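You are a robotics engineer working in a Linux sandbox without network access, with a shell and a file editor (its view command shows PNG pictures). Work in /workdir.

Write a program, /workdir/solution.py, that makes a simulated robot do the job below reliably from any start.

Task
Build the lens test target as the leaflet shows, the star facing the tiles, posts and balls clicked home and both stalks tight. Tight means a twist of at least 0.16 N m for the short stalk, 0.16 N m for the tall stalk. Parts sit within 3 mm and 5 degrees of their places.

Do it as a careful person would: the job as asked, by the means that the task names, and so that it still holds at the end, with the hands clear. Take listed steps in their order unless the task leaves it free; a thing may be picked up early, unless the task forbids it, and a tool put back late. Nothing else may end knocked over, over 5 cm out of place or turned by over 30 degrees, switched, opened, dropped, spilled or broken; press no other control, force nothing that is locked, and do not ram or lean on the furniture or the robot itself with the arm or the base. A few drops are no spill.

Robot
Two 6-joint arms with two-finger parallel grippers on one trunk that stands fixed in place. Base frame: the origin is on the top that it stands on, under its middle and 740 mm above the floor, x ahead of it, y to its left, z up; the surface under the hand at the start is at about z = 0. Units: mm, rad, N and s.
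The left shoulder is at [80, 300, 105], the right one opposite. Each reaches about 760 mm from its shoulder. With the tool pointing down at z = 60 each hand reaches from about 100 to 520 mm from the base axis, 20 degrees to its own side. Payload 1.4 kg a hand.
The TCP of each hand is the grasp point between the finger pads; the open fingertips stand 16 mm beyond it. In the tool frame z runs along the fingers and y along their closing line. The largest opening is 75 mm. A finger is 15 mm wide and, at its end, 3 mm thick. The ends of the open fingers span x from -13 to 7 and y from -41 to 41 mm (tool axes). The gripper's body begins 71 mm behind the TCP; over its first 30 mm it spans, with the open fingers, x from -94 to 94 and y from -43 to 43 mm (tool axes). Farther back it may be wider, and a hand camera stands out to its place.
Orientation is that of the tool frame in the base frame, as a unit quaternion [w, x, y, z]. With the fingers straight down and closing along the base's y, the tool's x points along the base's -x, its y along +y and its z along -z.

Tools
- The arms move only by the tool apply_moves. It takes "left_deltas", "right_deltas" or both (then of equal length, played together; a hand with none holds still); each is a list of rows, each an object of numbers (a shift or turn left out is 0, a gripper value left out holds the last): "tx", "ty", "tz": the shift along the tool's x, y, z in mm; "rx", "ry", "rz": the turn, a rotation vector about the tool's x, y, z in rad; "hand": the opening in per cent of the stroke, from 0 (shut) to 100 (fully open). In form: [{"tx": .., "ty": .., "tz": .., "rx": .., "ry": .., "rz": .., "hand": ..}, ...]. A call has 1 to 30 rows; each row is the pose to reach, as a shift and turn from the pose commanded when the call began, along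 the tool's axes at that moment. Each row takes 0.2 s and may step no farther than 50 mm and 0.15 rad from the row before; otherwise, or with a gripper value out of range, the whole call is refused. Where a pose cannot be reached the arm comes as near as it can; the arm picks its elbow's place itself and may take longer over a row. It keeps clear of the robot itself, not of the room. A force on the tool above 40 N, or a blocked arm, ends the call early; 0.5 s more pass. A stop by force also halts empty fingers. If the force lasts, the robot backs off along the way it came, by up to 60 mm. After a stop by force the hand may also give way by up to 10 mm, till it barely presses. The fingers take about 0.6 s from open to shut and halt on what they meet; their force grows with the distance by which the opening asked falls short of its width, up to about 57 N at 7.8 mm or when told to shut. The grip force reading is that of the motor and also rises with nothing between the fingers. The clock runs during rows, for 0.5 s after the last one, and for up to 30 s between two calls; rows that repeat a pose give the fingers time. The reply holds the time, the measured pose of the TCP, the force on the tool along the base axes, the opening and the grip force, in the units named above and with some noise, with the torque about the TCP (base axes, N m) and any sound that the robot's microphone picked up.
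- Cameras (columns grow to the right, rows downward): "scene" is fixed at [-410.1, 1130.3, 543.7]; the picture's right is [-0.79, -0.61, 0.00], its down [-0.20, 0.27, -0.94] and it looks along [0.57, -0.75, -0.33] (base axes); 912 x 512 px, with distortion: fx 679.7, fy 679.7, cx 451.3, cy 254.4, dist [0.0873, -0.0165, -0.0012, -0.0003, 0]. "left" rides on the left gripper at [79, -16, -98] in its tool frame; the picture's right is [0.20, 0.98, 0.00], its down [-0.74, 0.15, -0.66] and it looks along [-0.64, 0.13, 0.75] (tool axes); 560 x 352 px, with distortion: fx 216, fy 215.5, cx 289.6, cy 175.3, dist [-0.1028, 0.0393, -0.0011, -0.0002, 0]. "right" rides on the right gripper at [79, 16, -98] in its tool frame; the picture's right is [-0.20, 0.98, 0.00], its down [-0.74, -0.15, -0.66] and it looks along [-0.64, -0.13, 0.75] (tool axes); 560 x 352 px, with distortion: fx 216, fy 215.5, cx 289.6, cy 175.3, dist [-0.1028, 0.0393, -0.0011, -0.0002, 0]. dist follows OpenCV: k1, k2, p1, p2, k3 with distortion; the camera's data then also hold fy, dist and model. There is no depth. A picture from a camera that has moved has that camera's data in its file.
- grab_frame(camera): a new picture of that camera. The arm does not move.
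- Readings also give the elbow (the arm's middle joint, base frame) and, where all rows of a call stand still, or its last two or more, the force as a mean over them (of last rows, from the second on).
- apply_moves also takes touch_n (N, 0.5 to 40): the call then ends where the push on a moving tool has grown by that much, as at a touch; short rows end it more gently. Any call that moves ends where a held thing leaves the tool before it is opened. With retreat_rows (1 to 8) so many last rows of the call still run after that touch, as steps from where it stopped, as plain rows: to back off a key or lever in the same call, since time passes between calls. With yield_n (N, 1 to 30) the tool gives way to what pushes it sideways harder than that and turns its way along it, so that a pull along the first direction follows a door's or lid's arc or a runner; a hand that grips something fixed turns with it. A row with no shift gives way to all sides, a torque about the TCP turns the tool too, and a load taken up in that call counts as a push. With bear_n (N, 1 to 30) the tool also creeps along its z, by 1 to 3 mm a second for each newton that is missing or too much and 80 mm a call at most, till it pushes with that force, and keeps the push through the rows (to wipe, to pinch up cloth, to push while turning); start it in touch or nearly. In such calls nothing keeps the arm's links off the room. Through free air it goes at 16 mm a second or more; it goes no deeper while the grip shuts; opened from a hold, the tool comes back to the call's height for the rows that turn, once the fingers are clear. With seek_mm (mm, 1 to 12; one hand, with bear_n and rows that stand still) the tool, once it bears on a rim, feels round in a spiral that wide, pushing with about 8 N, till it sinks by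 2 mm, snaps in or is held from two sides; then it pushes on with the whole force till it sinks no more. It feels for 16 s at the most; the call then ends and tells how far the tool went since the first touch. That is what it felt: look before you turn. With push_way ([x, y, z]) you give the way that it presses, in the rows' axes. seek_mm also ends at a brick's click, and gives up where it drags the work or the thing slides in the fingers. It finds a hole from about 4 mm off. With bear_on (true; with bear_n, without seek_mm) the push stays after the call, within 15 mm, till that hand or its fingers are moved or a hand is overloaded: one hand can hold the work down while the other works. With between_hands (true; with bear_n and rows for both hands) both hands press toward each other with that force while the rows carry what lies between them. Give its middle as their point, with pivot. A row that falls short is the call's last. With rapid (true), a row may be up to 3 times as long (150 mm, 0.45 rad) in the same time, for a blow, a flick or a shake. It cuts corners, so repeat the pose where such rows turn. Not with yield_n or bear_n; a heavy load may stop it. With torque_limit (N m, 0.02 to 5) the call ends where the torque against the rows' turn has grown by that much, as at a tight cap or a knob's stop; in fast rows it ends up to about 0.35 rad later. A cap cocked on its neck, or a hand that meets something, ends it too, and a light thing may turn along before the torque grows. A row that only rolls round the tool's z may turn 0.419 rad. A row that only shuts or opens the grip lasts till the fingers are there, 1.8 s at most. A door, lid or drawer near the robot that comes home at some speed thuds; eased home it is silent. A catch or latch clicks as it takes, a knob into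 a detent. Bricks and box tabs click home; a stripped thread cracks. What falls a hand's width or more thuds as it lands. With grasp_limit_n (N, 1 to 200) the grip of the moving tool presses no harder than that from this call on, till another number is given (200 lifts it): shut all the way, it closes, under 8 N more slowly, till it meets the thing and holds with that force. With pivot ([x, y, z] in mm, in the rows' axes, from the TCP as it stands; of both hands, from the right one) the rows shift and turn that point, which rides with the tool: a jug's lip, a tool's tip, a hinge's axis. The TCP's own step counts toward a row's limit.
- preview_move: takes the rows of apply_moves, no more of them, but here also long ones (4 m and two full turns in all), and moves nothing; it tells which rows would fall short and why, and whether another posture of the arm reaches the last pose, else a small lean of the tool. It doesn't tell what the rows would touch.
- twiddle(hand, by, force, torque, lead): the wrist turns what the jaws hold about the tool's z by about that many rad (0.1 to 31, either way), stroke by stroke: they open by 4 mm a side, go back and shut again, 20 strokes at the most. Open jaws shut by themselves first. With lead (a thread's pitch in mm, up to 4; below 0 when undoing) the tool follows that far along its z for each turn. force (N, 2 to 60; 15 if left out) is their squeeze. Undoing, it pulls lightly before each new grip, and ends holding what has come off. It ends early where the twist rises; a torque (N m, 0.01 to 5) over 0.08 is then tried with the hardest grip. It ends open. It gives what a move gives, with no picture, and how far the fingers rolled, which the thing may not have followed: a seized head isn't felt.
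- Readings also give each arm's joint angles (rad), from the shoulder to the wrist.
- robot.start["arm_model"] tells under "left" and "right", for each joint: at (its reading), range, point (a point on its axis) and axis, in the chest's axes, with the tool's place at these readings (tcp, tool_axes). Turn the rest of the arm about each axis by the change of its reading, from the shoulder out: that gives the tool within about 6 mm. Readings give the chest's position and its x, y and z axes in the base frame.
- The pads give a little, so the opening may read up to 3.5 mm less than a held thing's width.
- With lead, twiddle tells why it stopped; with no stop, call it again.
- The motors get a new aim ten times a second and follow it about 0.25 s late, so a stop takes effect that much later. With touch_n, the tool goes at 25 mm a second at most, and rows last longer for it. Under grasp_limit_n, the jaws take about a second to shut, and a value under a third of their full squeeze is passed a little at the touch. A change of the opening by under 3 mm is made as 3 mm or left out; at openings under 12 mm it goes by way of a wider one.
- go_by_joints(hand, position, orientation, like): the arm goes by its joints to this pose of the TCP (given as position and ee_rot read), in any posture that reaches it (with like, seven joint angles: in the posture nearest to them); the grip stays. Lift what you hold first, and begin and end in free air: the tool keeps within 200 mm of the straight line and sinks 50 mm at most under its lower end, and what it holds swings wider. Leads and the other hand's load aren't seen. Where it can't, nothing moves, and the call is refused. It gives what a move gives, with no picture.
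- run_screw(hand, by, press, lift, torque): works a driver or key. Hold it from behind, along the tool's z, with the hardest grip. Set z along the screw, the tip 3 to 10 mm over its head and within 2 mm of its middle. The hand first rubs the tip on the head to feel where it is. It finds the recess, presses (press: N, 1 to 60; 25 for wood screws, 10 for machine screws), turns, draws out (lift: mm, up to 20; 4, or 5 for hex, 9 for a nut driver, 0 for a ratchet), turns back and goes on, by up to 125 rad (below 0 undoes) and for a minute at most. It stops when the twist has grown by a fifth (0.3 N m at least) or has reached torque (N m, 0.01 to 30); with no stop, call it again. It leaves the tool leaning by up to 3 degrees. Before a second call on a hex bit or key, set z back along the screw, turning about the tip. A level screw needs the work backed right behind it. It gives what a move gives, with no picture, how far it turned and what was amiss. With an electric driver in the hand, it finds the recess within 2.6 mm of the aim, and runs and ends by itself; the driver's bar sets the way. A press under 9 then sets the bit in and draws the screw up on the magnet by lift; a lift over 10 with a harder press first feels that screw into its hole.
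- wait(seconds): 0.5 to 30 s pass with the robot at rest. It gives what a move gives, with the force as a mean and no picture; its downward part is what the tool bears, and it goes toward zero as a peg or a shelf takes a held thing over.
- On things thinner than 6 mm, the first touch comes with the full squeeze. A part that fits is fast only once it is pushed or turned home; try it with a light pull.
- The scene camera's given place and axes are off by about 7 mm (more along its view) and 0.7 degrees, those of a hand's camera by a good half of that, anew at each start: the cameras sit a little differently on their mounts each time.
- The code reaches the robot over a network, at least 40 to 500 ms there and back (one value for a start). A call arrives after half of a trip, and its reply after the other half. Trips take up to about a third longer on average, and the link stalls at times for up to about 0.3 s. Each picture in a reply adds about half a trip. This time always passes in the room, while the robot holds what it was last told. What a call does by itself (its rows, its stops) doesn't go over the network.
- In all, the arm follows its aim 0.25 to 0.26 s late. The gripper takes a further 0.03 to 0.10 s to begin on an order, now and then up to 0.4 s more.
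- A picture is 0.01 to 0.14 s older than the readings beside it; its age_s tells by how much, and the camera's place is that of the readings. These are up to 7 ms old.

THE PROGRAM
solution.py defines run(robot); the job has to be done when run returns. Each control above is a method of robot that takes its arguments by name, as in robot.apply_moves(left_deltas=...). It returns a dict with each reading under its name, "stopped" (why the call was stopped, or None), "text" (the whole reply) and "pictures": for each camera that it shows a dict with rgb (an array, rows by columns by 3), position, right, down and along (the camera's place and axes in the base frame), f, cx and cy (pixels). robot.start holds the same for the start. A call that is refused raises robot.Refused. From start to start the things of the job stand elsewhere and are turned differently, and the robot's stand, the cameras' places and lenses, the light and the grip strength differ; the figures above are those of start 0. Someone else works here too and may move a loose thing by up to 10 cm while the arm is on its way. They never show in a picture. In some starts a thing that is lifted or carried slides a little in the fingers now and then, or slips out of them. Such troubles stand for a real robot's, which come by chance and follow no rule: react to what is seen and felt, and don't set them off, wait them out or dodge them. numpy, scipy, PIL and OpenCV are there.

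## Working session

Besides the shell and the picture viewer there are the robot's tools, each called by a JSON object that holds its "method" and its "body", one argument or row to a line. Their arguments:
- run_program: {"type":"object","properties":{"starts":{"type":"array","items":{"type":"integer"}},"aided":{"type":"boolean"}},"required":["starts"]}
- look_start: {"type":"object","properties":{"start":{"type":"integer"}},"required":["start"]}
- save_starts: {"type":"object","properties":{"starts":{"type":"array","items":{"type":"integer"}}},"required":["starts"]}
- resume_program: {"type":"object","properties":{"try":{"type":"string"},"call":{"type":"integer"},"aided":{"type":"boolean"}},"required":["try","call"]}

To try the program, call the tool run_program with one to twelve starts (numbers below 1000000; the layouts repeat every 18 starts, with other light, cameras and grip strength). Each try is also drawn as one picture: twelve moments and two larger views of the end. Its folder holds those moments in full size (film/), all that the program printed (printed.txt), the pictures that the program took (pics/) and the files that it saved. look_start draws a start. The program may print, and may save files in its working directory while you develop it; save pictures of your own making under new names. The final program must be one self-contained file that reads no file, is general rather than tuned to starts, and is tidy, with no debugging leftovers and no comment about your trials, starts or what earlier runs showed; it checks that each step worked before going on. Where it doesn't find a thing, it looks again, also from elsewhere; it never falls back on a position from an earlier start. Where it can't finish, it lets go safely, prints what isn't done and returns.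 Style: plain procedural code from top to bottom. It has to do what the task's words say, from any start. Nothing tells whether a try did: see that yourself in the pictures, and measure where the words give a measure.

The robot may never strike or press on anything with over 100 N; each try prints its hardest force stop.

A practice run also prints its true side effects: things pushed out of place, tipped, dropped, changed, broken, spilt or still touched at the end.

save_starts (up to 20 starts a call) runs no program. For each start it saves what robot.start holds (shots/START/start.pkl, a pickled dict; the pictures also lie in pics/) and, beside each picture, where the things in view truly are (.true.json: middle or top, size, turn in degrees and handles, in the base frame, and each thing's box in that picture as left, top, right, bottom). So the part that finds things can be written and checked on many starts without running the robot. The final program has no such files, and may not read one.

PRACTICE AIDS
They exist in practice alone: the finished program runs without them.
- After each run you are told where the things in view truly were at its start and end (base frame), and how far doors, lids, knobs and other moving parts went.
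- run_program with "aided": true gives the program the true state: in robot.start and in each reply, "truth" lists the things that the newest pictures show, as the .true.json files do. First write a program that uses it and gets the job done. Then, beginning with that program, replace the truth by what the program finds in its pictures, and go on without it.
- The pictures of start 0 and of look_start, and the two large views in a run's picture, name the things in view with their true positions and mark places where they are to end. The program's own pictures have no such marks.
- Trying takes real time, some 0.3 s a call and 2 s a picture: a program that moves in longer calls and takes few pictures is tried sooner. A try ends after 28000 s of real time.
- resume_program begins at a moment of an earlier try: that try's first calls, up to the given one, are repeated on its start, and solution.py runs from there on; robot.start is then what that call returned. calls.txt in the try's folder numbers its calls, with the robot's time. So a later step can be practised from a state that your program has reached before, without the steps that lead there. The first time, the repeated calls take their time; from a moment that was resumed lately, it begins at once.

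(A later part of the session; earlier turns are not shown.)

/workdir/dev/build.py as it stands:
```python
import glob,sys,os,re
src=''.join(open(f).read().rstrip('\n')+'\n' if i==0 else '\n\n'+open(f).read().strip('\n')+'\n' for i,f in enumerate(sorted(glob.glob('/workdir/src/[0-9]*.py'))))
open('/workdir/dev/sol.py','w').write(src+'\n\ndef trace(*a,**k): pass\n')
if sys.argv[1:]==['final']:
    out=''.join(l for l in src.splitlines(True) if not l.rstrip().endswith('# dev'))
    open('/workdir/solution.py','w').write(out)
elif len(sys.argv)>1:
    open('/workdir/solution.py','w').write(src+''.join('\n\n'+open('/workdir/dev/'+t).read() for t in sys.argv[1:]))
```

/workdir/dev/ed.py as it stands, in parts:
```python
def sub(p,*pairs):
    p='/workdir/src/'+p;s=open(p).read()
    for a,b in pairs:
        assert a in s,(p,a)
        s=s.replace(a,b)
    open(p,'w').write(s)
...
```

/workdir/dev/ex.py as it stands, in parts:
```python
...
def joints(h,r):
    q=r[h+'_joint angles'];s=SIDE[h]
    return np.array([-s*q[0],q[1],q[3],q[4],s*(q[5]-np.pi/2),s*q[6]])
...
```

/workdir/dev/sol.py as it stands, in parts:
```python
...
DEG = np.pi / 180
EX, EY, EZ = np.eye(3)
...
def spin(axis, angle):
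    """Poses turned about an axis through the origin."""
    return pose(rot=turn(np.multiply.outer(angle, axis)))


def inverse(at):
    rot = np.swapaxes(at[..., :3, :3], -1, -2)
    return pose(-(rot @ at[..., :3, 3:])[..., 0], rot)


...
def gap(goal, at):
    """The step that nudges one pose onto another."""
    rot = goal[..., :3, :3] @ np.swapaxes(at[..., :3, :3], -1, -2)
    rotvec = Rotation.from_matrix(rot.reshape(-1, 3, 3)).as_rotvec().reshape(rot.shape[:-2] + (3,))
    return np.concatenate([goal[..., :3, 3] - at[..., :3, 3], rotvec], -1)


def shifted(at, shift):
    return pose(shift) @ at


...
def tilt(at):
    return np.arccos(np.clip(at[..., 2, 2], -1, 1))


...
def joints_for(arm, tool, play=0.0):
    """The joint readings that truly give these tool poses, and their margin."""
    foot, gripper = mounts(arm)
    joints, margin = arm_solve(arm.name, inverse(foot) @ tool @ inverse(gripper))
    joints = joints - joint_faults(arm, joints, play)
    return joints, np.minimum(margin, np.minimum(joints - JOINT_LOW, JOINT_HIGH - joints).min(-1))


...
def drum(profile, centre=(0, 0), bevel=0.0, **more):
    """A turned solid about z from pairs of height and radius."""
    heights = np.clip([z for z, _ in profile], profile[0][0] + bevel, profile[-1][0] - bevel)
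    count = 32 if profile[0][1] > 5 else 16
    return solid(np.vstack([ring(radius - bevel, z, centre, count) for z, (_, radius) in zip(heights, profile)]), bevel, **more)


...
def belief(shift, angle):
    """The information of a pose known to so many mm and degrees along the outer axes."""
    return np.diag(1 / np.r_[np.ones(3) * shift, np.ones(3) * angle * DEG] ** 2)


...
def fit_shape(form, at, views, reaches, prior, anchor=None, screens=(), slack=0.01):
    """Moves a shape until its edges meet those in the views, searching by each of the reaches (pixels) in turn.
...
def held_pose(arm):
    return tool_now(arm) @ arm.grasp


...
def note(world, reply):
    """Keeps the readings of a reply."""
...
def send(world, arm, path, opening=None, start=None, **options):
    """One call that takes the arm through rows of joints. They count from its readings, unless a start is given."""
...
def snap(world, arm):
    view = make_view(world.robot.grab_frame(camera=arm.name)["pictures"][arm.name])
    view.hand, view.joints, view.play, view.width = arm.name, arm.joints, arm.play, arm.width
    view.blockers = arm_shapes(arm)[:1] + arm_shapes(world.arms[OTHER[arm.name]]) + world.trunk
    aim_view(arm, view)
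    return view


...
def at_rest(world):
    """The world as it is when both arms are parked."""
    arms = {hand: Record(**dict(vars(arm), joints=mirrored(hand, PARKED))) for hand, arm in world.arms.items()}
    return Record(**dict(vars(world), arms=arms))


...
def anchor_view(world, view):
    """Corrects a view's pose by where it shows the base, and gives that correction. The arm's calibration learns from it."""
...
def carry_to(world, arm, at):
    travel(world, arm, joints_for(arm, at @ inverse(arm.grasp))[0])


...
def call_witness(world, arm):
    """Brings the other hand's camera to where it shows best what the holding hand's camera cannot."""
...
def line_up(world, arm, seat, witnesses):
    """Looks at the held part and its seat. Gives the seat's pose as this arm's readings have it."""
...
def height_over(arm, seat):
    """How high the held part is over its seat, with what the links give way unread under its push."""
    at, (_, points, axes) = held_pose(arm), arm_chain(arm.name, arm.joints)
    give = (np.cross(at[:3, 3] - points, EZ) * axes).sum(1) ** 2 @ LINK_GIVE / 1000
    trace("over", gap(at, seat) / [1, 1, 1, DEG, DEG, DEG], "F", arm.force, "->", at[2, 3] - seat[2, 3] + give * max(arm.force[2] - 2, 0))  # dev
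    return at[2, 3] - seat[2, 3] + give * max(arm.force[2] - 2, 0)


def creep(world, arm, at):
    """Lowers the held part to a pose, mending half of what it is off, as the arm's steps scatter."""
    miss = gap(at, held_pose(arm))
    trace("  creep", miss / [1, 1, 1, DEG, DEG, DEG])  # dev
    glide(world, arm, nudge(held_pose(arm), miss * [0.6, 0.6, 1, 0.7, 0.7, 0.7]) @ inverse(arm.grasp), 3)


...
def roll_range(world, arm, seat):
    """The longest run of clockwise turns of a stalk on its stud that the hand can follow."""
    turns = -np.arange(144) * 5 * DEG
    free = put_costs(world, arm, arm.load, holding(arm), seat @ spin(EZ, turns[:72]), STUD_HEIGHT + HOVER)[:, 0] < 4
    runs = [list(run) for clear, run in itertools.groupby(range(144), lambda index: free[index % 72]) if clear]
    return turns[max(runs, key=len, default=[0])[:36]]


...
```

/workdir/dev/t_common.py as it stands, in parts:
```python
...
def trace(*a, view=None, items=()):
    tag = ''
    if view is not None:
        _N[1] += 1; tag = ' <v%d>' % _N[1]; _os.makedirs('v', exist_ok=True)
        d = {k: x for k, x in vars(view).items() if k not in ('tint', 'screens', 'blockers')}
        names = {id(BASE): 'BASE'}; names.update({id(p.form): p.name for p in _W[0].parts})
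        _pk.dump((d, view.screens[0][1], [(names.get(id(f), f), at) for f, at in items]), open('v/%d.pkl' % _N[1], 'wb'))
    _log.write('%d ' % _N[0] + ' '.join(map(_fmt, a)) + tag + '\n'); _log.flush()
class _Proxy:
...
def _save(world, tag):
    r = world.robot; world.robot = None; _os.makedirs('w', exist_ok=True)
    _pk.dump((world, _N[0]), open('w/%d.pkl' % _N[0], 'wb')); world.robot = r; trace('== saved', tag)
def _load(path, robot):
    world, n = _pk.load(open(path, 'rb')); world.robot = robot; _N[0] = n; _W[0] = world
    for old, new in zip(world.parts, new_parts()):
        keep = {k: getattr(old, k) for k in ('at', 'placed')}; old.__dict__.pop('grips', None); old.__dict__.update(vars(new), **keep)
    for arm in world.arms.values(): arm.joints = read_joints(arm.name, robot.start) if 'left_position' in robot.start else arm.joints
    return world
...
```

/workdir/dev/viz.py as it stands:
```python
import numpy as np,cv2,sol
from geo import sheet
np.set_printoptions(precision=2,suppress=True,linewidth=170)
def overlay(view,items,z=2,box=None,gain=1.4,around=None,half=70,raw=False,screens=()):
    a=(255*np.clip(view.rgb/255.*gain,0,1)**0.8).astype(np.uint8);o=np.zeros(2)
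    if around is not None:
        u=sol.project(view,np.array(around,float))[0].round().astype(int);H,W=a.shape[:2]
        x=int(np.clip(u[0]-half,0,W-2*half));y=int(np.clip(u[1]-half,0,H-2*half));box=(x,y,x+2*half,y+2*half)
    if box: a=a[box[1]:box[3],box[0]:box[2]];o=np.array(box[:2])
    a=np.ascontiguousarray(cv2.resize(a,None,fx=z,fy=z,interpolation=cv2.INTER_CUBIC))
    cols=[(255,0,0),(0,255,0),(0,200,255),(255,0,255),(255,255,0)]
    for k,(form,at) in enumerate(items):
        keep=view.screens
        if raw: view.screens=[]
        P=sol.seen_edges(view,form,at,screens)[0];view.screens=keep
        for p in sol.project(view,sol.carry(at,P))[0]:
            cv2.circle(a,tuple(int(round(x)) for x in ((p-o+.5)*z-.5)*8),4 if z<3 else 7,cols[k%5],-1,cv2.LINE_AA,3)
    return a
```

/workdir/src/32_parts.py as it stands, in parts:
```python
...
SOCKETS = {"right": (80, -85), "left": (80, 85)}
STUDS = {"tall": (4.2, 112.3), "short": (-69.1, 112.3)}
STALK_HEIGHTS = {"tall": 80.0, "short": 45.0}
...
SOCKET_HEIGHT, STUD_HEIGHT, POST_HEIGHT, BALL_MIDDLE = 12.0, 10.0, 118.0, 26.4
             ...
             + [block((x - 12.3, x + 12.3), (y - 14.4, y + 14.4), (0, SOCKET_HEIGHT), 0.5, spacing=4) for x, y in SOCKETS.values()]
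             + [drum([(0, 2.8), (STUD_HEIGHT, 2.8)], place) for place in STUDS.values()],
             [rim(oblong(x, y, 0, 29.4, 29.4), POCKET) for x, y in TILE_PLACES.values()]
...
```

```bash
cd /workdir/dev; python3 - <<'E'
from ed import *
sub('32_parts.py',('STUDS = {"tall": (4.2, 112.3), "short": (-69.1, 112.3)}','STUDS = {"tall": (5, 112.6), "short": (-68, 112.6)}'),('drum([(0, 2.8), (STUD_HEIGHT, 2.8)], place)','drum([(0, 2.9), (STUD_HEIGHT, 2.9)], place)'))
E
cat ed.py; cat tr.sh; cat show.py; ls /workdir/runs/015_start5 | head -30; cat > t_stalk.py <<'E'
import traceback as _tb
def run(robot):
    robot=_Proxy(robot)
    world=_load('/workdir/runs/015_start5/w/372.pkl',robot)
    arm=world.arms['left'];other=world.arms['right'];part=arm.load
    try:
        seat=world.base@part.seat;seat=seat@spin(EZ,roll_range(at_rest(world),arm,seat)[0])
        carry_to(world,arm,shifted(seat,22*EZ))
        wit=call_witness(world,arm)
        goal=line_up(world,arm,seat,wit)
        for h in (18,16,14): creep(world,arm,shifted(goal,h*EZ))
        goal=line_up(world,arm,seat,wit)
        _save(world,'ready')
        for h in (13,12,9,6,3): creep(world,arm,shifted(goal,h*EZ));height_over(arm,goal)
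        line_up(world,arm,seat,wit)
        _save(world,'down')
    except Exception:
        trace(_tb.format_exc().replace('\n','\n%d '%_N[0]))
    _save(world,'end')
E
python3 build.py t_common.py t_stalk.py; ls /workdir/runs/015_start5/w
```

```text
def sub(p,*pairs):
    p='/workdir/src/'+p;s=open(p).read()
    for a,b in pairs:
        assert a in s,(p,a)
        s=s.replace(a,b)
    open(p,'w').write(s)
def fn(p,name,new):
    """replace a top-level function"""
    import re
    p='/workdir/src/'+p;s=open(p).read()
    m=re.search(r'^def %s\(.*?(?=^\S|\Z)'%name,s[0:],re.S|re.M) 
    i=s.index('def %s('%name) if s.startswith('def %s('%name) else s.index('\ndef %s('%name)+1
    m=re.search(r'\n\n\n(?=\S)',s[i:]);j=i+m.start()+1 if m else len(s)
    s=s[:i]+(new.strip('\n')+'\n' if new.strip() else '')+(s[j:] if new.strip() else s[j:].lstrip('\n'))
    open(p,'w').write(s)
#!/bin/bash
# usage: tr.sh run [from] [to]
sed -e 's/\(left\|right\) joints allow a turn about the tool.s z of: \[[^]]*\]|\?//g' -e "s/, 'push_way': \[[^]]*\]//" -e 's/apply_moves //' -e 's/the force on the tool changed by as much as was asked.*/TOUCH/' -e 's/-0\.0/0/g;s/ 0\.0/ 0/g' /workdir/runs/$1*/trace.txt | grep -v '^[0-9]* found' | awk -v a=${2:-0} -v b=${3:-99999} '$1>=a && $1<=b' | cut -c1-${W:-200}
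# usage: show.py run v1 v2 ... [-z zoom] [-c cols] [-crop]
import sys,pickle,glob,__main__
import sol
from sol import *
from viz import *
forms={p.name:p.form for p in new_parts()};forms['BASE']=BASE
def load(run,k):
    d,tool,items=pickle.load(open(glob.glob(f'/workdir/runs/{run}*/v/{k}.pkl')[0],'rb'))
    v=Record(**d);v.screens=[(fingers(v.hand,v.width),tool)];v.blockers=[]
    return v,[(forms[f] if isinstance(f,str) else f,at) for f,at in items],tool
if __name__=='__main__':
    a=sys.argv[2:];z=1.5;c=2;crop=0;raw=False;ks=[]
    while a:
        x=a.pop(0)
        if x=='-z': z=float(a.pop(0))
        elif x=='-c': c=int(a.pop(0))
        elif x=='-crop': crop=int(a.pop(0))
        elif x=='-raw': raw=True
        else: ks.append(x)
    ims=[]
    for k in ks:
        run=sys.argv[1]
        if ':' in k: run,k=k.split(':')
        v,items,tool=load(run,k)
        im=overlay(v,[] if raw else items,z=z,around=carry(items[-1][1],items[-1][0].centre) if crop else None,half=crop,screens=items[-1:] if False else ())
        cv2.putText(im,k,(4,16),0,.6,(255,255,0),2);ims.append(im)
    sheet(ims,c)
calls.pkl
calls.txt
film
film.png
pics
printed.txt
replies.txt
solution.py
trace.txt
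v
w
243.pkl
372.pkl
```

{"method": "resume_program", "body": {
  "try": "015_start5",
  "call": 372
}}

```text
start 5: the program ran to its end; ended at 627 s after 16 calls; force stops 0; side effects: tgt tall is still touched; picture: runs/018_start5/film.png
truly, at the start (base frame, mm): target base middle [380.0, 30.0, 24.0], turned -90.0 degrees; white tile middle [505.0, 424.0, 17.0], turned -108.0 degrees; grey tile middle [223.0, 254.0, 17.0], turned -27.0 degrees; black tile middle [238.0, 174.0, 17.0], turned 178.0 degrees; teal tile middle [513.0, 369.0, 17.0], turned 149.0 degrees; purple tile middle [443.0, 213.0, 17.0], turned -59.0 degrees; yellow tile middle [290.0, 255.0, 17.0], turned 170.0 degrees; red tile middle [363.0, 416.0, 17.0], turned 8.0 degrees; green tile middle [506.0, 288.0, 17.0], turned -105.0 degrees; blue tile middle [361.0, 329.0, 17.0], turned -133.0 degrees; star chart middle [482.0, -240.0, 59.0], turned -90.0 degrees; focus ramp middle [343.0, -325.0, 42.0], turned 88.0 degrees; grooved post middle [420.0, -170.0, 74.0], turned -90.0 degrees; grooved post middle [420.0, -235.0, 74.0], turned -90.0 degrees; short stalk middle [345.0, -170.0, 35.0], turned -90.0 degrees; mirror ball middle [275.0, -183.0, 25.0], turned 77.0 degrees
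truly, at the end (base frame, mm): target base middle [380.0, 30.0, 24.0], turned -90.0 degrees; white tile middle [505.0, 424.0, 17.0], turned -108.0 degrees; grey tile middle [223.0, 254.0, 17.0], turned -27.0 degrees; black tile middle [238.0, 174.0, 17.0], turned 178.0 degrees; teal tile middle [513.0, 369.0, 17.0], turned 149.0 degrees; purple tile middle [443.0, 213.0, 17.0], turned -59.0 degrees; yellow tile middle [290.0, 255.0, 17.0], turned 170.0 degrees; red tile middle [363.0, 416.0, 17.0], turned 8.0 degrees; green tile middle [506.0, 288.0, 17.0], turned -105.0 degrees; blue tile middle [361.0, 329.0, 17.0], turned -133.0 degrees; star chart middle [460.0, 29.0, 93.0], turned -90.0 degrees; orange rail middle [461.0, 30.0, 152.0], turned -90.0 degrees; focus ramp middle [345.0, -84.0, 55.0], turned -90.0 degrees; grooved post middle [460.0, 115.0, 94.0], turned -89.0 degrees; grooved post middle [460.0, -55.0, 94.0], turned -90.0 degrees; short stalk middle [345.0, -170.0, 35.0], turned -90.0 degrees
```

```bash
cd /workdir/dev; ./tr.sh 018_start5; cat /workdir/runs/018_start5/printed.txt | tail -5
```

```text
376 first 0.70
376 base 0.70 480 [-0.9 -0.3 -0.9 0.2 0.2 -0.1] <v1>
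376 first 0.71
376 base 0.71 373 [0.2 -2.8 -0.1 0 -0.2 -0.3] <v2>
376 in hand 0.73 178 [-0.1 -1.0 2.0 -2.2 -0.4 0] free 0.73 [-0.1 -1.0 2.1 -2.2 -0.4 0] <v3>
376 witness <v4>
376   creep [1.8 0.3 -2.8 0.7 -0.2 0]
377   creep [1.3 0.2 -4.4 0.5 -0.1 0.2]
378   creep [0.4 0.6 -3.0 0.6 0 0.2]
381 first 0.71
381 base 0.71 466 [-0.8 -0.1 -1.4 0.3 0.2 -0.2] <v5>
381 first 0.71
381 base 0.71 359 [0.1 -2.4 -0.1 0.1 -0.1 -0.2] <v6>
381 in hand 0.70 177 [-0.1 -1.1 2.0 -2.2 -0.4 0] free 0.70 [-0.1 -1.1 2.0 -2.3 -0.4 0] <v7>
381 witness <v8>
381 == saved ready
381   creep [0.3 -0.9 -0.2 -0.1 0 0]
382 over [-0.6 0.3 12.1 0.3 0.2 -0.1] F [-4.0 3.1 -0.5] -> 12.08
382   creep [0.6 -0.3 -0.1 -0.3 -0.2 0.1]
383 over [0.6 0.4 11.2 0.1 0 0] F [5.0 -3.8 0.9] -> 11.19
383   creep [-0.6 -0.4 -2.2 -0.1 0 0]
384 over [0.5 -0.2 9.8 0.1 0 0] F [4.9 -3.2 1.7] -> 9.78
384   creep [-0.5 0.2 -3.8 -0.1 0 0]
385 over [-0.2 0.2 5.8 0.1 0 0] F [5.2 -2.9 1.0] -> 5.79
385   creep [0.2 -0.2 -2.8 -0.1 0 0]
386 over [0 0.4 4.3 0 0 0] F [5.6 -3.6 5.1] -> 5.07
388 first 0.70
388 base 0.70 456 [-0.7 -0.2 -1.1 0.2 0.2 -0.1] <v9>
388 first 0.72
388 base 0.72 346 [0.2 -2.3 0 0.1 -0.1 -0.2] <v10>
388 in hand 0.67 179 [-0.1 -1.1 2.0 -2.3 -0.4 0] free 0.67 [-0.1 -1.1 2.0 -2.3 -0.5 0] <v11>
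388 witness <v12>
388 == saved down
388 == saved end
```

```bash
cd /workdir/dev; cat > t_stalk.py <<'E'
import traceback as _tb
def run(robot):
    robot=_Proxy(robot)
    world=_load('/workdir/runs/018_start5/w/388.pkl',robot)
    arm=world.arms['left'];other=world.arms['right'];part=arm.load
    try:
        seat=world.base@part.seat
        goal=line_up(world,arm,seat,[other])
        turns=roll_range(at_rest(world),arm,goal);trace('range',turns[[0,-1]]/DEG)
        goal=goal@spin(EZ,turns[0])
        width=arm.width
        for stroke in range(26):
            r=note(world,robot.twiddle(hand='left',by=1.1,force=15,torque=0.25,lead=1.25))
            trace('stroke',stroke,'M',np.array(r['left_moment'])*100);height_over(arm,goal)
            back=-gap(held_pose(arm),goal)[5]
            send(world,arm,joints_for(arm,shifted(goal,(4.5-stroke*0.2)*EZ)@spin(EZ,np.linspace(-back,0,10)[1:])@inverse(arm.grasp))[0])
            height_over(arm,goal)
            if stroke%4==0:
              for one in world.arms.values():
                view=snap(world,one);anchor_view(world,view)
                result=fit_shape(part.form,shifted(seat,3*EZ),[view],(6,4,3,2),belief((1,1,5),2))
                trace('stalk',result.support,gap(result.at,seat)[:3],tilt(result.at)/DEG,view=view,items=[(part.form,result.at)])
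            if 'twist' in r['text'] and stroke>1: pass
    except Exception:
        trace(_tb.format_exc().replace('\n','\n%d '%_N[0]))
    _save(world,'end')
E
python3 build.py t_common.py t_stalk.py
```

```text
(no output)
```

{"method": "resume_program", "body": {
  "try": "018_start5",
  "call": 16
}}

```text
start 5: the program ran to its end; ended at 33 s after 4 calls; force stops 0; side effects: none; picture: runs/019_start5/film.png
truly, at the start (base frame, mm): target base middle [380.0, 30.0, 24.0], turned -90.0 degrees; white tile middle [505.0, 424.0, 17.0], turned -108.0 degrees; grey tile middle [223.0, 254.0, 17.0], turned -27.0 degrees; black tile middle [238.0, 174.0, 17.0], turned 178.0 degrees; teal tile middle [513.0, 369.0, 17.0], turned 149.0 degrees; purple tile middle [443.0, 213.0, 17.0], turned -59.0 degrees; yellow tile middle [290.0, 255.0, 17.0], turned 170.0 degrees; red tile middle [363.0, 416.0, 17.0], turned 8.0 degrees; green tile middle [506.0, 288.0, 17.0], turned -105.0 degrees; blue tile middle [361.0, 329.0, 17.0], turned -133.0 degrees; star chart middle [482.0, -240.0, 59.0], turned -90.0 degrees; focus ramp middle [343.0, -325.0, 42.0], turned 88.0 degrees; grooved post middle [420.0, -170.0, 74.0], turned -90.0 degrees; grooved post middle [420.0, -235.0, 74.0], turned -90.0 degrees; short stalk middle [345.0, -170.0, 35.0], turned -90.0 degrees; mirror ball middle [275.0, -183.0, 25.0], turned 77.0 degrees
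truly, at the end (base frame, mm): target base middle [380.0, 30.0, 24.0], turned -90.0 degrees; white tile middle [505.0, 424.0, 17.0], turned -108.0 degrees; grey tile middle [223.0, 254.0, 17.0], turned -27.0 degrees; black tile middle [238.0, 174.0, 17.0], turned 178.0 degrees; teal tile middle [513.0, 369.0, 17.0], turned 149.0 degrees; purple tile middle [443.0, 213.0, 17.0], turned -59.0 degrees; yellow tile middle [290.0, 255.0, 17.0], turned 170.0 degrees; red tile middle [363.0, 416.0, 17.0], turned 8.0 degrees; green tile middle [506.0, 288.0, 17.0], turned -105.0 degrees; blue tile middle [361.0, 329.0, 17.0], turned -133.0 degrees; star chart middle [482.0, -240.0, 59.0], turned -90.0 degrees; orange rail middle [200.0, 9.0, 14.0], turned -123.0 degrees; focus ramp middle [343.0, -325.0, 42.0], turned 88.0 degrees; grooved post middle [420.0, -170.0, 74.0], turned -90.0 degrees; grooved post middle [420.0, -235.0, 74.0], turned -90.0 degrees; short stalk middle [345.0, -170.0, 35.0], turned -90.0 degrees
```

{"method": "resume_program", "body": {
  "try": "018_start5",
  "call": 388
}}

```text
start 5: the program ran to its end; ended at 667 s after 4 calls; force stops 0; side effects: tgt tall is still touched; picture: runs/020_start5/film.png
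truly, at the start (base frame, mm): target base middle [380.0, 30.0, 24.0], turned -90.0 degrees; white tile middle [505.0, 424.0, 17.0], turned -108.0 degrees; grey tile middle [223.0, 254.0, 17.0], turned -27.0 degrees; black tile middle [238.0, 174.0, 17.0], turned 178.0 degrees; teal tile middle [513.0, 369.0, 17.0], turned 149.0 degrees; purple tile middle [443.0, 213.0, 17.0], turned -59.0 degrees; yellow tile middle [290.0, 255.0, 17.0], turned 170.0 degrees; red tile middle [363.0, 416.0, 17.0], turned 8.0 degrees; green tile middle [506.0, 288.0, 17.0], turned -105.0 degrees; blue tile middle [361.0, 329.0, 17.0], turned -133.0 degrees; star chart middle [482.0, -240.0, 59.0], turned -90.0 degrees; focus ramp middle [343.0, -325.0, 42.0], turned 88.0 degrees; grooved post middle [420.0, -170.0, 74.0], turned -90.0 degrees; grooved post middle [420.0, -235.0, 74.0], turned -90.0 degrees; short stalk middle [345.0, -170.0, 35.0], turned -90.0 degrees; mirror ball middle [275.0, -183.0, 25.0], turned 77.0 degrees
truly, at the end (base frame, mm): target base middle [380.0, 30.0, 24.0], turned -90.0 degrees; white tile middle [505.0, 424.0, 17.0], turned -108.0 degrees; grey tile middle [223.0, 254.0, 17.0], turned -27.0 degrees; black tile middle [238.0, 174.0, 17.0], turned 178.0 degrees; teal tile middle [513.0, 369.0, 17.0], turned 149.0 degrees; purple tile middle [443.0, 213.0, 17.0], turned -59.0 degrees; yellow tile middle [290.0, 255.0, 17.0], turned 170.0 degrees; green tile middle [506.0, 288.0, 17.0], turned -105.0 degrees; blue tile middle [361.0, 329.0, 17.0], turned -133.0 degrees; star chart middle [460.0, 29.0, 93.0], turned -90.0 degrees; orange rail middle [461.0, 30.0, 152.0], turned -90.0 degrees; focus ramp middle [345.0, -84.0, 55.0], turned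 -90.0 degrees; grooved post middle [460.0, 115.0, 94.0], turned -89.0 degrees; grooved post middle [460.0, -55.0, 94.0], turned -90.0 degrees; short stalk middle [345.0, -170.0, 35.0], turned -90.0 degrees; mirror ball middle [275.0, -183.0, 25.0], turned 77.0 degrees
```

```bash
cd /workdir/dev; W=420 ./tr.sh 020_start5; cat /workdir/runs/020_start5/replies.txt | tail -32
```

```text
390 first 0.71
390 base 0.71 456 [-0.8 -0.5 -1.2 0.2 0.2 -0.1] <v1>
390 first 0.74
390 base 0.74 338 [0.3 -2.1 -0.2 0.1 -0.1 -0.2] <v2>
390 in hand 0.69 179 [-0.1 -1.1 2.0 -2.3 -0.4 0] free 0.69 [-0.1 -1.1 2.0 -2.3 -0.5 0] <v3>
390 witness <v4>
390 range [0.0 -65.0]
391    > twiddle {'hand': 'left', 'by': 1.1, 'force': 15, 'torque': 0.25, 'lead': 1.25} F [4.2 -1.5 1.5] w 12.90 fingers rolled: 0.925|strokes: 4|stopped: the arm has no room for the strokes
391 stroke 0 M [-24.0 -3.0 3.0]
391 over [-11.2 -1.7 1.0 -0.8 4.2 -74.5] F [4.2 -1.5 1.5] -> 1.03
391 Traceback (most recent call last):
391   File "solution.py", line 1924, in run
391     send(world,arm,joints_for(arm,shifted(goal,(4.5-stroke*0.2)*EZ)@spin(EZ,np.linspace(-back,0,10)[1:])@inverse(arm.grasp))[0])
391     ~~~~^^^^^^^^^^^^^^^^^^^^^^^^^^^^^^^^^^^^^^^^^^^^^^^^^^^^^^^^^^^^^^^^^^^^^^^^^^^^^^^^^^^^^^^^^^^^^^^^^^^^^^^^^^^^^^^^^^^^^^^^
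391   File "solution.py", line 771, in send
391     return note(world, world.robot.apply_moves(**{arm.name + "_deltas": rows}, **options))
391                        ~~~~~~~~~~~~~~~~~~~~~~~^^^^^^^^^^^^^^^^^^^^^^^^^^^^^^^^^^^^^^^^^^^
391   File "solution.py", line 1886, in call
391     t = _tm.time(); r = getattr(s._r, k)(**kw); _N[0] += 1
391                         ~~~~~~~~~~~~~~~~^^^^^^
391     return self._answer()
391            ~~~~~~~~~~~~^^
391 Refused: row 1 steps farther than a row can; nothing moved
391 
391 == saved end
#389 grab_frame {'camera': 'left'} (1.0s real)
taken
#390 grab_frame {'camera': 'right'} (0.7s real)
taken
#391 twiddle {'hand': 'left', 'by': 1.1, 'force': 15, 'torque': 0.25, 'lead': 1.25} (23.4s real)
clock: 666.8
left_position: [378.8, 140.2, 100.6]
left_ee_rot: [-0.036, 0.969, 0.242, 0.016]
left_force: [4.2, -1.5, 1.5]
left_moment: [-0.24, -0.03, 0.03]
left_width: 12.9
left_grip_force: 13.0
left_joint angles: [0.607, 0.267, 0.0, 1.628, 1.279, 1.642, -2.042]
left_elbow: [133.9, 249.0, 360.0]
right_position: [332.4, 26.8, 135.0]
right_ee_rot: [-0.47, 0.842, -0.179, 0.195]
right_force: [0.1, 0.5, 0.3]
right_moment: [-0.05, 0.03, -0.03]
right_width: 12.6
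right_grip_force: 0.1
right_joint angles: [0.983, -0.117, 0.0, 2.438, -0.244, 1.583, -1.747]
right_elbow: [54.0, -308.9, 367.1]
chest position: [-0.1, -0.2, 104.9]
chest axes: [[1.0, 0.0, 0.0], [0.0, 1.0, 0.0], [0.0, 0.0, 1.0]]
fingers rolled: 0.925
strokes: 4
stopped: the arm has no room for the strokes
```

```bash
cd /workdir/dev; cat > t_stalk.py <<'E'
import traceback as _tb
def run(robot):
    robot=_Proxy(robot)
    world=_load('/workdir/runs/018_start5/w/388.pkl',robot)
    arm=world.arms['left'];other=world.arms['right'];part=arm.load
    try:
        seat=world.base@part.seat
        goal=line_up(world,arm,seat,[other])
        turns=roll_range(at_rest(world),arm,goal);trace('range',turns[[0,-1]]/DEG)
        width=arm.width;height=4.0;stops=0
        for stroke in range(30):
            rows=joints_for(arm,shifted(goal,height*EZ)@spin(EZ,np.linspace(turns[0],turns[-1],11))@inverse(arm.grasp))[0]
            reply=send(world,arm,rows[1:],start=arm.aim,torque_limit=0.2)
            trace('stroke',stroke,'M',np.array(reply['left_moment'])*100,reply['stopped'],'j6 lag',(arm.joints-rows[-1])[3:]*1000);h=height_over(arm,goal)
            if reply['stopped']:
                stops+=1;arm.aim=arm.joints
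                _save(world,'stopped')
                if stops>=2: break
            k=np.abs(rows[:,5]-arm.joints[5]).argmin()
            send(world,arm,[arm.aim],width+9,start=arm.aim)
            send(world,arm,rows[k::-1],start=arm.aim)
            if stroke%4==0 or reply['stopped']:
              for one in world.arms.values():
                view=snap(world,one);anchor_view(world,view)
                result=fit_shape(part.form,shifted(seat,3*EZ),[view],(6,4,3,2),belief((1,1,5),2))
                trace('stalk',result.support,gap(result.at,seat)[:3],tilt(result.at)/DEG,view=view,items=[(part.form,result.at)])
            send(world,arm,[arm.aim],0,start=arm.aim);height_over(arm,goal)
    except Exception:
        trace(_tb.format_exc().replace('\n','\n%d '%_N[0]))
    _save(world,'end')
E
python3 build.py t_common.py t_stalk.py
```

```text
(no output)
```

{"method": "resume_program", "body": {
  "try": "018_start5",
  "call": 388
}}

```text
start 5: the program ran to its end; ended at 824 s after 109 calls; force stops 0; side effects: tgt tall is still touched; picture: runs/021_start5/film.png
truly, at the start (base frame, mm): target base middle [380.0, 30.0, 24.0], turned -90.0 degrees; white tile middle [505.0, 424.0, 17.0], turned -108.0 degrees; grey tile middle [223.0, 254.0, 17.0], turned -27.0 degrees; black tile middle [238.0, 174.0, 17.0], turned 178.0 degrees; teal tile middle [513.0, 369.0, 17.0], turned 149.0 degrees; purple tile middle [443.0, 213.0, 17.0], turned -59.0 degrees; yellow tile middle [290.0, 255.0, 17.0], turned 170.0 degrees; red tile middle [363.0, 416.0, 17.0], turned 8.0 degrees; green tile middle [506.0, 288.0, 17.0], turned -105.0 degrees; blue tile middle [361.0, 329.0, 17.0], turned -133.0 degrees; star chart middle [482.0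, -240.0, 59.0], turned -90.0 degrees; focus ramp middle [343.0, -325.0, 42.0], turned 88.0 degrees; grooved post middle [420.0, -170.0, 74.0], turned -90.0 degrees; grooved post middle [420.0, -235.0, 74.0], turned -90.0 degrees; short stalk middle [345.0, -170.0, 35.0], turned -90.0 degrees; mirror ball middle [275.0, -183.0, 25.0], turned 77.0 degrees
truly, at the end (base frame, mm): target base middle [380.0, 30.0, 24.0], turned -90.0 degrees; white tile middle [505.0, 424.0, 17.0], turned -108.0 degrees; grey tile middle [223.0, 254.0, 17.0], turned -27.0 degrees; black tile middle [238.0, 174.0, 17.0], turned 178.0 degrees; teal tile middle [513.0, 369.0, 17.0], turned 149.0 degrees; purple tile middle [443.0, 213.0, 17.0], turned -59.0 degrees; yellow tile middle [290.0, 255.0, 17.0], turned 170.0 degrees; red tile middle [363.0, 416.0, 17.0], turned 8.0 degrees; green tile middle [506.0, 288.0, 17.0], turned -105.0 degrees; blue tile middle [361.0, 329.0, 17.0], turned -133.0 degrees; star chart middle [460.0, 29.0, 93.0], turned -90.0 degrees; orange rail middle [461.0, 30.0, 152.0], turned -90.0 degrees; focus ramp middle [345.0, -84.0, 55.0], turned -90.0 degrees; grooved post middle [460.0, 115.0, 94.0], turned -89.0 degrees; grooved post middle [460.0, -55.0, 94.0], turned -90.0 degrees; short stalk middle [345.0, -170.0, 35.0], turned -90.0 degrees
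```

```bash
cd /workdir/dev; W=170 ./tr.sh 021_start5 | grep -v 'first\|base\|  >' ; tail -3 /workdir/runs/021_start5/printed.txt
```

```text
390 in hand 0.69 177 [-0.1 -1.1 2.0 -2.3 -0.5 0] free 0.69 [-0.1 -1.1 2.1 -2.3 -0.5 0] <v3>
390 witness <v4>
390 range [0.0 -65.0]
391 stroke 0 M [-17.0 11.0 12.0] None j6 lag [-4.4 5.1 11.6]
391 over [0.7 0.7 4.4 0 0 -64.4] F [4.3 -2.9 2.7] -> 4.59
394 stalk 0.75 [0 0.3 3.7] 0.16 <v6>
395 stalk 0.74 [0.3 0.6 3.9] 0.67 <v8>
396 over [1.3 -0.7 4.9 0 -0.3 -0.2] F [2.5 -3.5 2.2] -> 4.97
397 stroke 1 M [-24.0 -21.0 5.0] None j6 lag [5.9 -2.9 17.9]
397 over [-1.3 0.3 4.8 -0.5 0.3 -64.0] F [0.8 -2.3 3.1] -> 5.16
400 over [0.9 -0.9 4.6 -0.2 -0.3 -0.2] F [-5.8 2.0 -0.1] -> 4.63
401 stroke 2 M [-4.0 -12.0 8.0] None j6 lag [2.9 -1.9 11.8]
401 over [-1.3 0.1 4.8 -0.4 0.2 -64.4] F [1.4 -2.9 4.7] -> 5.62
404 over [0.9 -0.4 5.0 -0.2 -0.3 0] F [3.1 -2.2 3.4] -> 5.40
405 stroke 3 M [-12.0 4.0 7.0] None j6 lag [1.7 0.1 14.8]
405 over [-0.3 0.4 5.1 -0.3 0.1 -64.1] F [3.8 -4.0 2.9] -> 5.38
408 over [0.9 -0.6 5.1 0.1 -0.2 -0.2] F [-5.1 3.3 0.2] -> 5.11
409 stroke 4 M [-17.0 9.0 8.0] None j6 lag [-3.8 4.1 14.4]
409 over [-0.9 -0.1 5.1 -0.1 -0.1 -64.4] F [3.2 -3.4 4.8] -> 5.91
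412 stalk 0.72 [-0.1 0.4 3.1] 0.10 <v10>
413 stalk 0.71 [0.3 1.1 2.9] 1.27 <v12>
414 over [0.7 -0.5 3.6 0 -0.3 -0.2] F [-3.2 2.2 -0.8] -> 3.62
415 stroke 5 M [-25.0 -36.0 4.0] None j6 lag [0.6 0.1 20.3]
415 over [-0.4 0.8 3.8 -0.3 0.3 -63.8] F [-3.7 0.9 -3.4] -> 3.82
418 over [1.3 -1.5 4.8 -0.1 -0.6 -0.1] F [0.9 -1.0 2.2] -> 4.87
419 stroke 6 M [-28.0 -8.0 3.0] None j6 lag [4.1 -1.9 22.8]
419 over [-1.2 -0.3 5.0 -0.4 0.2 -63.8] F [2.7 -2.7 2.4] -> 5.14
422 over [1.1 -0.3 3.9 -0.1 -0.5 -0.3] F [4.3 -3.3 2.1] -> 3.95
423 stroke 7 M [-9.0 1.0 10.0] None j6 lag [-3.2 -2.0 8.5]
423 over [-0.3 0.3 3.8 -0.4 0.1 -64.4] F [3.0 -3.4 4.1] -> 4.45
426 over [0.9 -0.3 4.2 -0.1 -0.4 -0.3] F [5.0 -3.7 3.6] -> 4.63
427 stroke 8 M [-15.0 -6.0 8.0] None j6 lag [1.2 0.1 13.2]
427 over [-0.2 0.6 4.3 -0.3 0.2 -64.2] F [1.9 -3.1 3.8] -> 4.84
430 stalk 0.74 [0 0.5 2.6] 0.12 <v14>
431 stalk 0.73 [0.1 -0.4 3.0] 0.88 <v16>
432 over [0.9 0.2 4.5 0 -0.2 -0.2] F [-4.5 3.0 -0.6] -> 4.53
433 stroke 9 M [-28.0 15.0 9.0] None j6 lag [-1.4 4.1 19.3]
433 over [-0.3 0.2 4.5 -0.1 0.1 -64.1] F [4.9 -3.1 3.8] -> 5.01
436 over [0.6 -0.4 4.5 0 -0.2 -0.2] F [-5.4 3.8 0.1] -> 4.53
437 stroke 10 M [-22.0 -30.0 9.0] None j6 lag [3.3 0.1 19.2]
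437 over [-0.8 0.7 4.2 -0.3 0.3 -63.9] F [-0.5 -2.8 4.2] -> 4.86
440 over [1.0 -0.2 4.4 -0.2 -0.6 -0.2] F [4.7 -2.4 4.3] -> 5.02
441 stroke 11 M [-18.0 2.0 9.0] None j6 lag [-1.0 0.1 14.2]
441 over [-0.1 0.5 4.4 -0.3 0.1 -64.1] F [2.0 -3.0 4.7] -> 5.21
444 over [0.4 -0.3 4.0 -0.1 -0.1 -0.3] F [-1.2 0.4 0.2] -> 4.03
445 stroke 12 M [-6.0 9.0 6.0] None j6 lag [-6.2 0 5.8]
445 over [-0.2 0.6 3.9 -0.3 0 -64.6] F [2.8 -3.5 4.6] -> 4.69
448 stalk 0.77 [-0.1 0.3 1.6] 0.10 <v18>
449 stalk 0.73 [0.1 -1.1 2.8] 1.57 <v20>
450 over [0.8 0 3.8 0.1 -0.4 -0.3] F [-5.4 2.4 -0.6] -> 3.82
451 stroke 13 M [-21.0 12.0 4.0] None j6 lag [-4.6 2.0 12.8]
451 over [-0.5 0.2 3.7 -0.2 0.1 -64.4] F [2.9 -3.2 5.4] -> 4.70
454 over [0.7 -0.5 4.4 -0.2 -0.1 -0.3] F [-5.6 2.5 0.5] -> 4.44
455 stroke 14 M [-1.0 3.0 8.0] None j6 lag [-0.5 -2.9 4.8]
455 over [-0.5 0.4 4.5 -0.5 0.1 -64.6] F [2.4 -3.5 3.4] -> 4.96
458 over [0.8 -0.2 3.4 -0.1 -0.4 -0.2] F [3.5 -3.2 1.7] -> 3.43
459 stroke 15 M [-4.0 19.0 9.0] None j6 lag [-12.2 2.1 8.9]
459 over [0 0.3 3.4 -0.2 -0.2 -64.6] F [3.8 -3.6 2.7] -> 3.62
462 over [0.9 0.1 4.5 -0.1 -0.4 -0.3] F [-4.7 2.2 -0.4] -> 4.53
463 stroke 16 M [-4.0 18.0 9.0] None j6 lag [-6.1 2.0 12.8]
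463 over [0.1 0.7 4.3 -0.2 -0.1 -64.3] F [4.0 -2.3 5.5] -> 5.34
466 stalk 0.75 [-0.1 0.4 1.1] 08 <v22>
467 stalk 0.75 [0.2 1.0 1.1] 1.00 <v24>
468 over [1.1 -0.2 4.1 -0.1 -0.4 -0.3] F [2.8 -2.3 2.1] -> 4.16
469 stroke 17 M [-12.0 6.0 9.0] None j6 lag [-6.8 0.1 11.1]
469 over [-0.3 0.6 3.7 -0.3 0 -64.3] F [3.6 -4.0 3.4] -> 4.14
472 over [0.9 0.3 3.7 -0.1 -0.4 -0.2] F [-2.3 1.0 -0.3] -> 3.74
473 stroke 18 M [-25.0 -32.0 6.0] None j6 lag [2.0 -2.0 17.2]
473 over [-0.4 0.6 3.7 -0.4 0.3 -63.9] F [1.5 -1.6 1.5] -> 3.73
476 over [1.0 0.2 3.7 -0.1 -0.4 -0.2] F [-4.2 2.6 -0.2] -> 3.74
477 stroke 19 M [-14.0 9.0 11.0] None j6 lag [-8.3 0 4.6]
477 over [0.3 0.8 4.0 -0.3 -0.1 -64.6] F [3.1 -3.1 4.8] -> 4.85
480 over [0.9 0.2 2.8 0 -0.5 -0.2] F [4.0 -2.5 2.3] -> 2.90
481 stroke 20 M [-7.0 11.0 6.0] None j6 lag [-14.3 -1.9 9.7]
481 over [-0.2 0.6 2.7 -0.4 -0.2 -64.3] F [3.7 -3.6 3.7] -> 3.25
484 stalk 0.72 [-0.1 0.5 0.5] 03 <v26>
485 stalk 0.75 [0.2 0.4 0.8] 0.63 <v28>
486 over [0.4 0.3 2.9 0 -0.3 -0.3] F [-4.0 3.2 1.4] -> 2.93
487 stroke 21 M [-8.0 -7.0 12.0] None j6 lag [-5.2 0 15.5]
487 over [0.1 0.7 3.3 -0.3 0.1 -64.0] F [5.4 -3.8 2.1] -> 3.35
490 over [1.0 0 3.7 -0.1 -0.2 -0.2] F [-0.5 -0.1 -0.4] -> 3.74
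491 stroke 22 M [-2.0 -10.0 -14.0] stopped in row 7 (left hand): the torque grew by the amount asked; the commanded pose is now the measured one j6 lag [45.9 4.1 476.7]
491 over [0.6 -0.1 3.6 -0.2 -0.3 -38.2] F [-4.4 3.5 -0.2] -> 3.62
491 == saved stopped
494 stalk 0.75 [0 0.5 0.3] 06 <v30>
495 stalk 0.73 [0 -1.3 1.5] 1.58 <v32>
496 over [0.8 -0.4 4.6 -0.4 -0.1 0] F [1.9 -1.8 1.8] -> 4.57
497 stroke 23 M [-3.0 -2.0 -7.0] stopped in row 4 (left hand): the torque grew by the amount asked; the commanded pose is now the measured one j6 lag [102.0 -1.9 845.0]
497 over [0.4 -0.2 4.4 -0.1 -0.3 -16.3] F [-4.0 3.3 -0.2] -> 4.40
497 == saved stopped
497 == saved end
```

```bash
cd /workdir/dev; cat > t_stalk.py <<'E'
import traceback as _tb
def run(robot):
    robot=_Proxy(robot)
    world=_load('/workdir/runs/021_start5/w/486.pkl' if 0 else '/workdir/runs/021_start5/w/491.pkl',robot)
    arm=world.arms['left'];other=world.arms['right'];part=arm.load
    try:
        seat=world.base@part.seat
        goal=held_pose(arm)@spin(EZ,38*DEG)
        def rows(a,b,n): return joints_for(arm,goal@spin(EZ,-np.linspace(a,b,n)*DEG)@inverse(arm.grasp))[0]
        arm.aim=arm.joints;width=arm.width
        now=38
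        for rep in range(3):
            send(world,arm,[arm.aim],width+9,start=arm.aim)
            send(world,arm,rows(now,0,12),start=arm.aim)
            send(world,arm,[arm.aim],0,start=arm.aim)
            now=0
            steps=([2]*10+[-2]*6) if rep==0 else [4]*15
            for s in steps:
                r=send(world,arm,rows(now,now+s,3)[1:],start=arm.aim);now+=s
                trace(now,'at',-gap(held_pose(arm),goal)[5]/DEG,'Mz',r['left_moment'][2],'lag',(arm.joints-arm.aim)[3:]*1000,r['left_grip_force'],r['left_width'],[l for l in r['text'].splitlines() if 'heard' in l])
    except Exception:
        trace(_tb.format_exc().replace('\n','\n%d '%_N[0]))
    _save(world,'end')
E
python3 build.py t_common.py t_stalk.py
```

```text
(no output)
```

{"method": "resume_program", "body": {
  "try": "021_start5",
  "call": 491
}}

```text
start 5: the program ran to its end; ended at 886 s after 55 calls; force stops 0; side effects: tgt tall is still touched; picture: runs/022_start5/film.png
truly, at the start (base frame, mm): target base middle [380.0, 30.0, 24.0], turned -90.0 degrees; white tile middle [505.0, 424.0, 17.0], turned -108.0 degrees; grey tile middle [223.0, 254.0, 17.0], turned -27.0 degrees; black tile middle [238.0, 174.0, 17.0], turned 178.0 degrees; teal tile middle [513.0, 369.0, 17.0], turned 149.0 degrees; purple tile middle [443.0, 213.0, 17.0], turned -59.0 degrees; yellow tile middle [290.0, 255.0, 17.0], turned 170.0 degrees; red tile middle [363.0, 416.0, 17.0], turned 8.0 degrees; green tile middle [506.0, 288.0, 17.0], turned -105.0 degrees; blue tile middle [361.0, 329.0, 17.0], turned -133.0 degrees; star chart middle [482.0, -240.0, 59.0], turned -90.0 degrees; focus ramp middle [343.0, -325.0, 42.0], turned 88.0 degrees; grooved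 post middle [420.0, -170.0, 74.0], turned -90.0 degrees; grooved post middle [420.0, -235.0, 74.0], turned -90.0 degrees; short stalk middle [345.0, -170.0, 35.0], turned -90.0 degrees; mirror ball middle [275.0, -183.0, 25.0], turned 77.0 degrees
truly, at the end (base frame, mm): target base middle [380.0, 30.0, 24.0], turned -90.0 degrees; white tile middle [505.0, 424.0, 17.0], turned -108.0 degrees; grey tile middle [223.0, 254.0, 17.0], turned -27.0 degrees; black tile middle [238.0, 174.0, 17.0], turned 178.0 degrees; teal tile middle [513.0, 369.0, 17.0], turned 149.0 degrees; purple tile middle [443.0, 213.0, 17.0], turned -59.0 degrees; yellow tile middle [290.0, 255.0, 17.0], turned 170.0 degrees; red tile middle [363.0, 416.0, 17.0], turned 8.0 degrees; green tile middle [506.0, 288.0, 17.0], turned -105.0 degrees; blue tile middle [361.0, 329.0, 17.0], turned -133.0 degrees; star chart middle [460.0, 29.0, 93.0], turned -90.0 degrees; orange rail middle [461.0, 31.0, 152.0], turned -90.0 degrees; focus ramp middle [345.0, -84.0, 55.0], turned -90.0 degrees; grooved post middle [460.0, 115.0, 94.0], turned -89.0 degrees; grooved post middle [460.0, -55.0, 94.0], turned -90.0 degrees; short stalk middle [345.0, -170.0, 35.0], turned -90.0 degrees
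```

```bash
cd /workdir/dev; W=170 ./tr.sh 022_start5 | grep -v 'first\|base\|  >' 
```

```text
495 2 at 0.44 Mz 0.19 lag [-0.5 0 28.2] 56.80 11.50 []
496 4 at 2.32 Mz 0.24 lag [-7.0 -7.2 27.6] 56.90 11.80 []
497 6 at 4.26 Mz 0.21 lag [-1.3 -8.3 28.7] 57.20 11.80 []
498 8 at 6.38 Mz 0.19 lag [-0.9 -9.4 25.7] 56.80 11.50 []
499 10 at 8.61 Mz 0.14 lag [3.0 -8.4 21.5] 56.90 11.50 []
500 12 at 10.50 Mz 0.17 lag [-0.4 -9.4 22.7] 57.00 11.80 []
501 14 at 11.76 Mz 0.22 lag [6.2 -10.3 34.7] 57.40 11.80 []
502 16 at 13.83 Mz 0.22 lag [4.8 -9.2 34.3] 57.00 11.80 []
503 18 at 15.61 Mz 0.25 lag [-1.2 -8.1 38.6] 56.60 11.50 []
504 20 at 17.90 Mz 0.28 lag [-1.7 -8.9 33.6] 57.10 11.80 []
505 18 at 17.61 Mz 06 lag [1.0 -7.1 6.2] 57.00 11.80 []
506 16 at 16.88 Mz -0.19 lag [-4.6 -7.2 -18.5] 56.70 11.80 []
507 14 at 14.99 Mz -0.23 lag [2.6 -6.3 -20.6] 57.40 11.80 []
508 12 at 13.16 Mz -0.25 lag [5.0 -2.4 -21.4] 56.80 11.80 []
509 10 at 11.38 Mz -0.28 lag [1.5 2.6 -21.9] 56.50 11.50 []
510 8 at 9.27 Mz -0.28 lag [3.3 -2.4 -22.6] 57.40 11.80 []
514 4 at 2.21 Mz 0.24 lag [0.1 -8.2 27.0] 56.70 11.80 []
515 8 at 6.38 Mz 0.16 lag [-1.3 -7.4 25.1] 56.70 11.50 []
516 12 at 10.33 Mz 0.21 lag [1.8 -7.4 24.2] 57.60 11.80 []
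517 16 at 14.12 Mz 0.20 lag [1.9 -7.2 29.9] 57.10 11.80 []
518 20 at 17.67 Mz 0.25 lag [4.2 -5.9 37.4] 56.40 11.50 []
519 24 at 21.91 Mz 0.29 lag [0.6 -7.3 31.7] 57.30 11.50 []
520 28 at 26.32 Mz 0.23 lag [3.0 -8.6 23.1] 57.10 11.80 []
521 32 at 30.50 Mz 0.16 lag [2.8 -4.6 23.8] 57.30 11.50 []
522 36 at 34.34 Mz 0.20 lag [3.9 -5.4 24.8] 57.20 11.80 []
523 40 at 38.02 Mz 0.24 lag [3.0 -6.0 28.7] 56.90 11.80 []
524 44 at 42.01 Mz 0.34 lag [-0.3 -7.3 28.9] 57.40 11.80 []
525 48 at 46.03 Mz 0.29 lag [4.7 -7.3 28.4] 57.10 11.80 []
526 52 at 50.20 Mz 0.23 lag [4.3 -4.1 29.1] 56.90 11.80 []
527 56 at 54.57 Mz 0.13 lag [1.9 -5.6 20.4] 57.30 11.50 []
528 60 at 58.52 Mz 0.26 lag [4.4 -2.8 22.7] 57.40 11.80 []
532 4 at 1.91 Mz 0.24 lag [-0.3 -7.2 33.1] 57.00 11.80 []
533 8 at 6.20 Mz 0.19 lag [4.2 -10.4 26.4] 56.80 11.80 []
534 12 at 10.21 Mz 0.19 lag [8.6 -9.4 26.4] 57.10 11.80 []
535 16 at 14.23 Mz 0.15 lag [3.8 -9.2 25.8] 56.80 11.80 []
536 20 at 18.19 Mz 0.31 lag [-0.9 -5.9 27.6] 57.20 11.80 []
537 24 at 21.79 Mz 0.29 lag [7.2 -7.4 33.7] 57.30 11.50 []
538 28 at 25.85 Mz 0.22 lag [8.6 -8.6 32.1] 56.90 11.80 []
539 32 at 30.38 Mz 0.22 lag [0.9 -9.6 23.4] 56.70 11.50 []
540 36 at 34.33 Mz 0.16 lag [5.2 -6.4 25.5] 57.30 11.80 []
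541 40 at 38.06 Mz 0.26 lag [1.4 -6.0 31.7] 56.70 11.80 []
542 44 at 41.88 Mz 0.28 lag [-1.0 -7.3 32.9] 56.90 11.80 []
543 48 at 46.06 Mz 0.28 lag [3.1 -6.3 29.9] 56.80 11.80 []
544 52 at 50.45 Mz 0.21 lag [0.0 -7.1 22.7] 57.60 11.80 []
545 56 at 54.33 Mz 0.22 lag [3.1 -5.6 26.7] 56.80 11.50 []
546 60 at 58.23 Mz 0.18 lag [5.2 -4.7 29.4] 56.60 11.80 []
546 == saved end
```

```bash
cd /workdir/dev; export OMP_NUM_THREADS=1; python3 show.py 021_start5 30 32 -raw -z 2 -c 1
```

```text
(no output)
```

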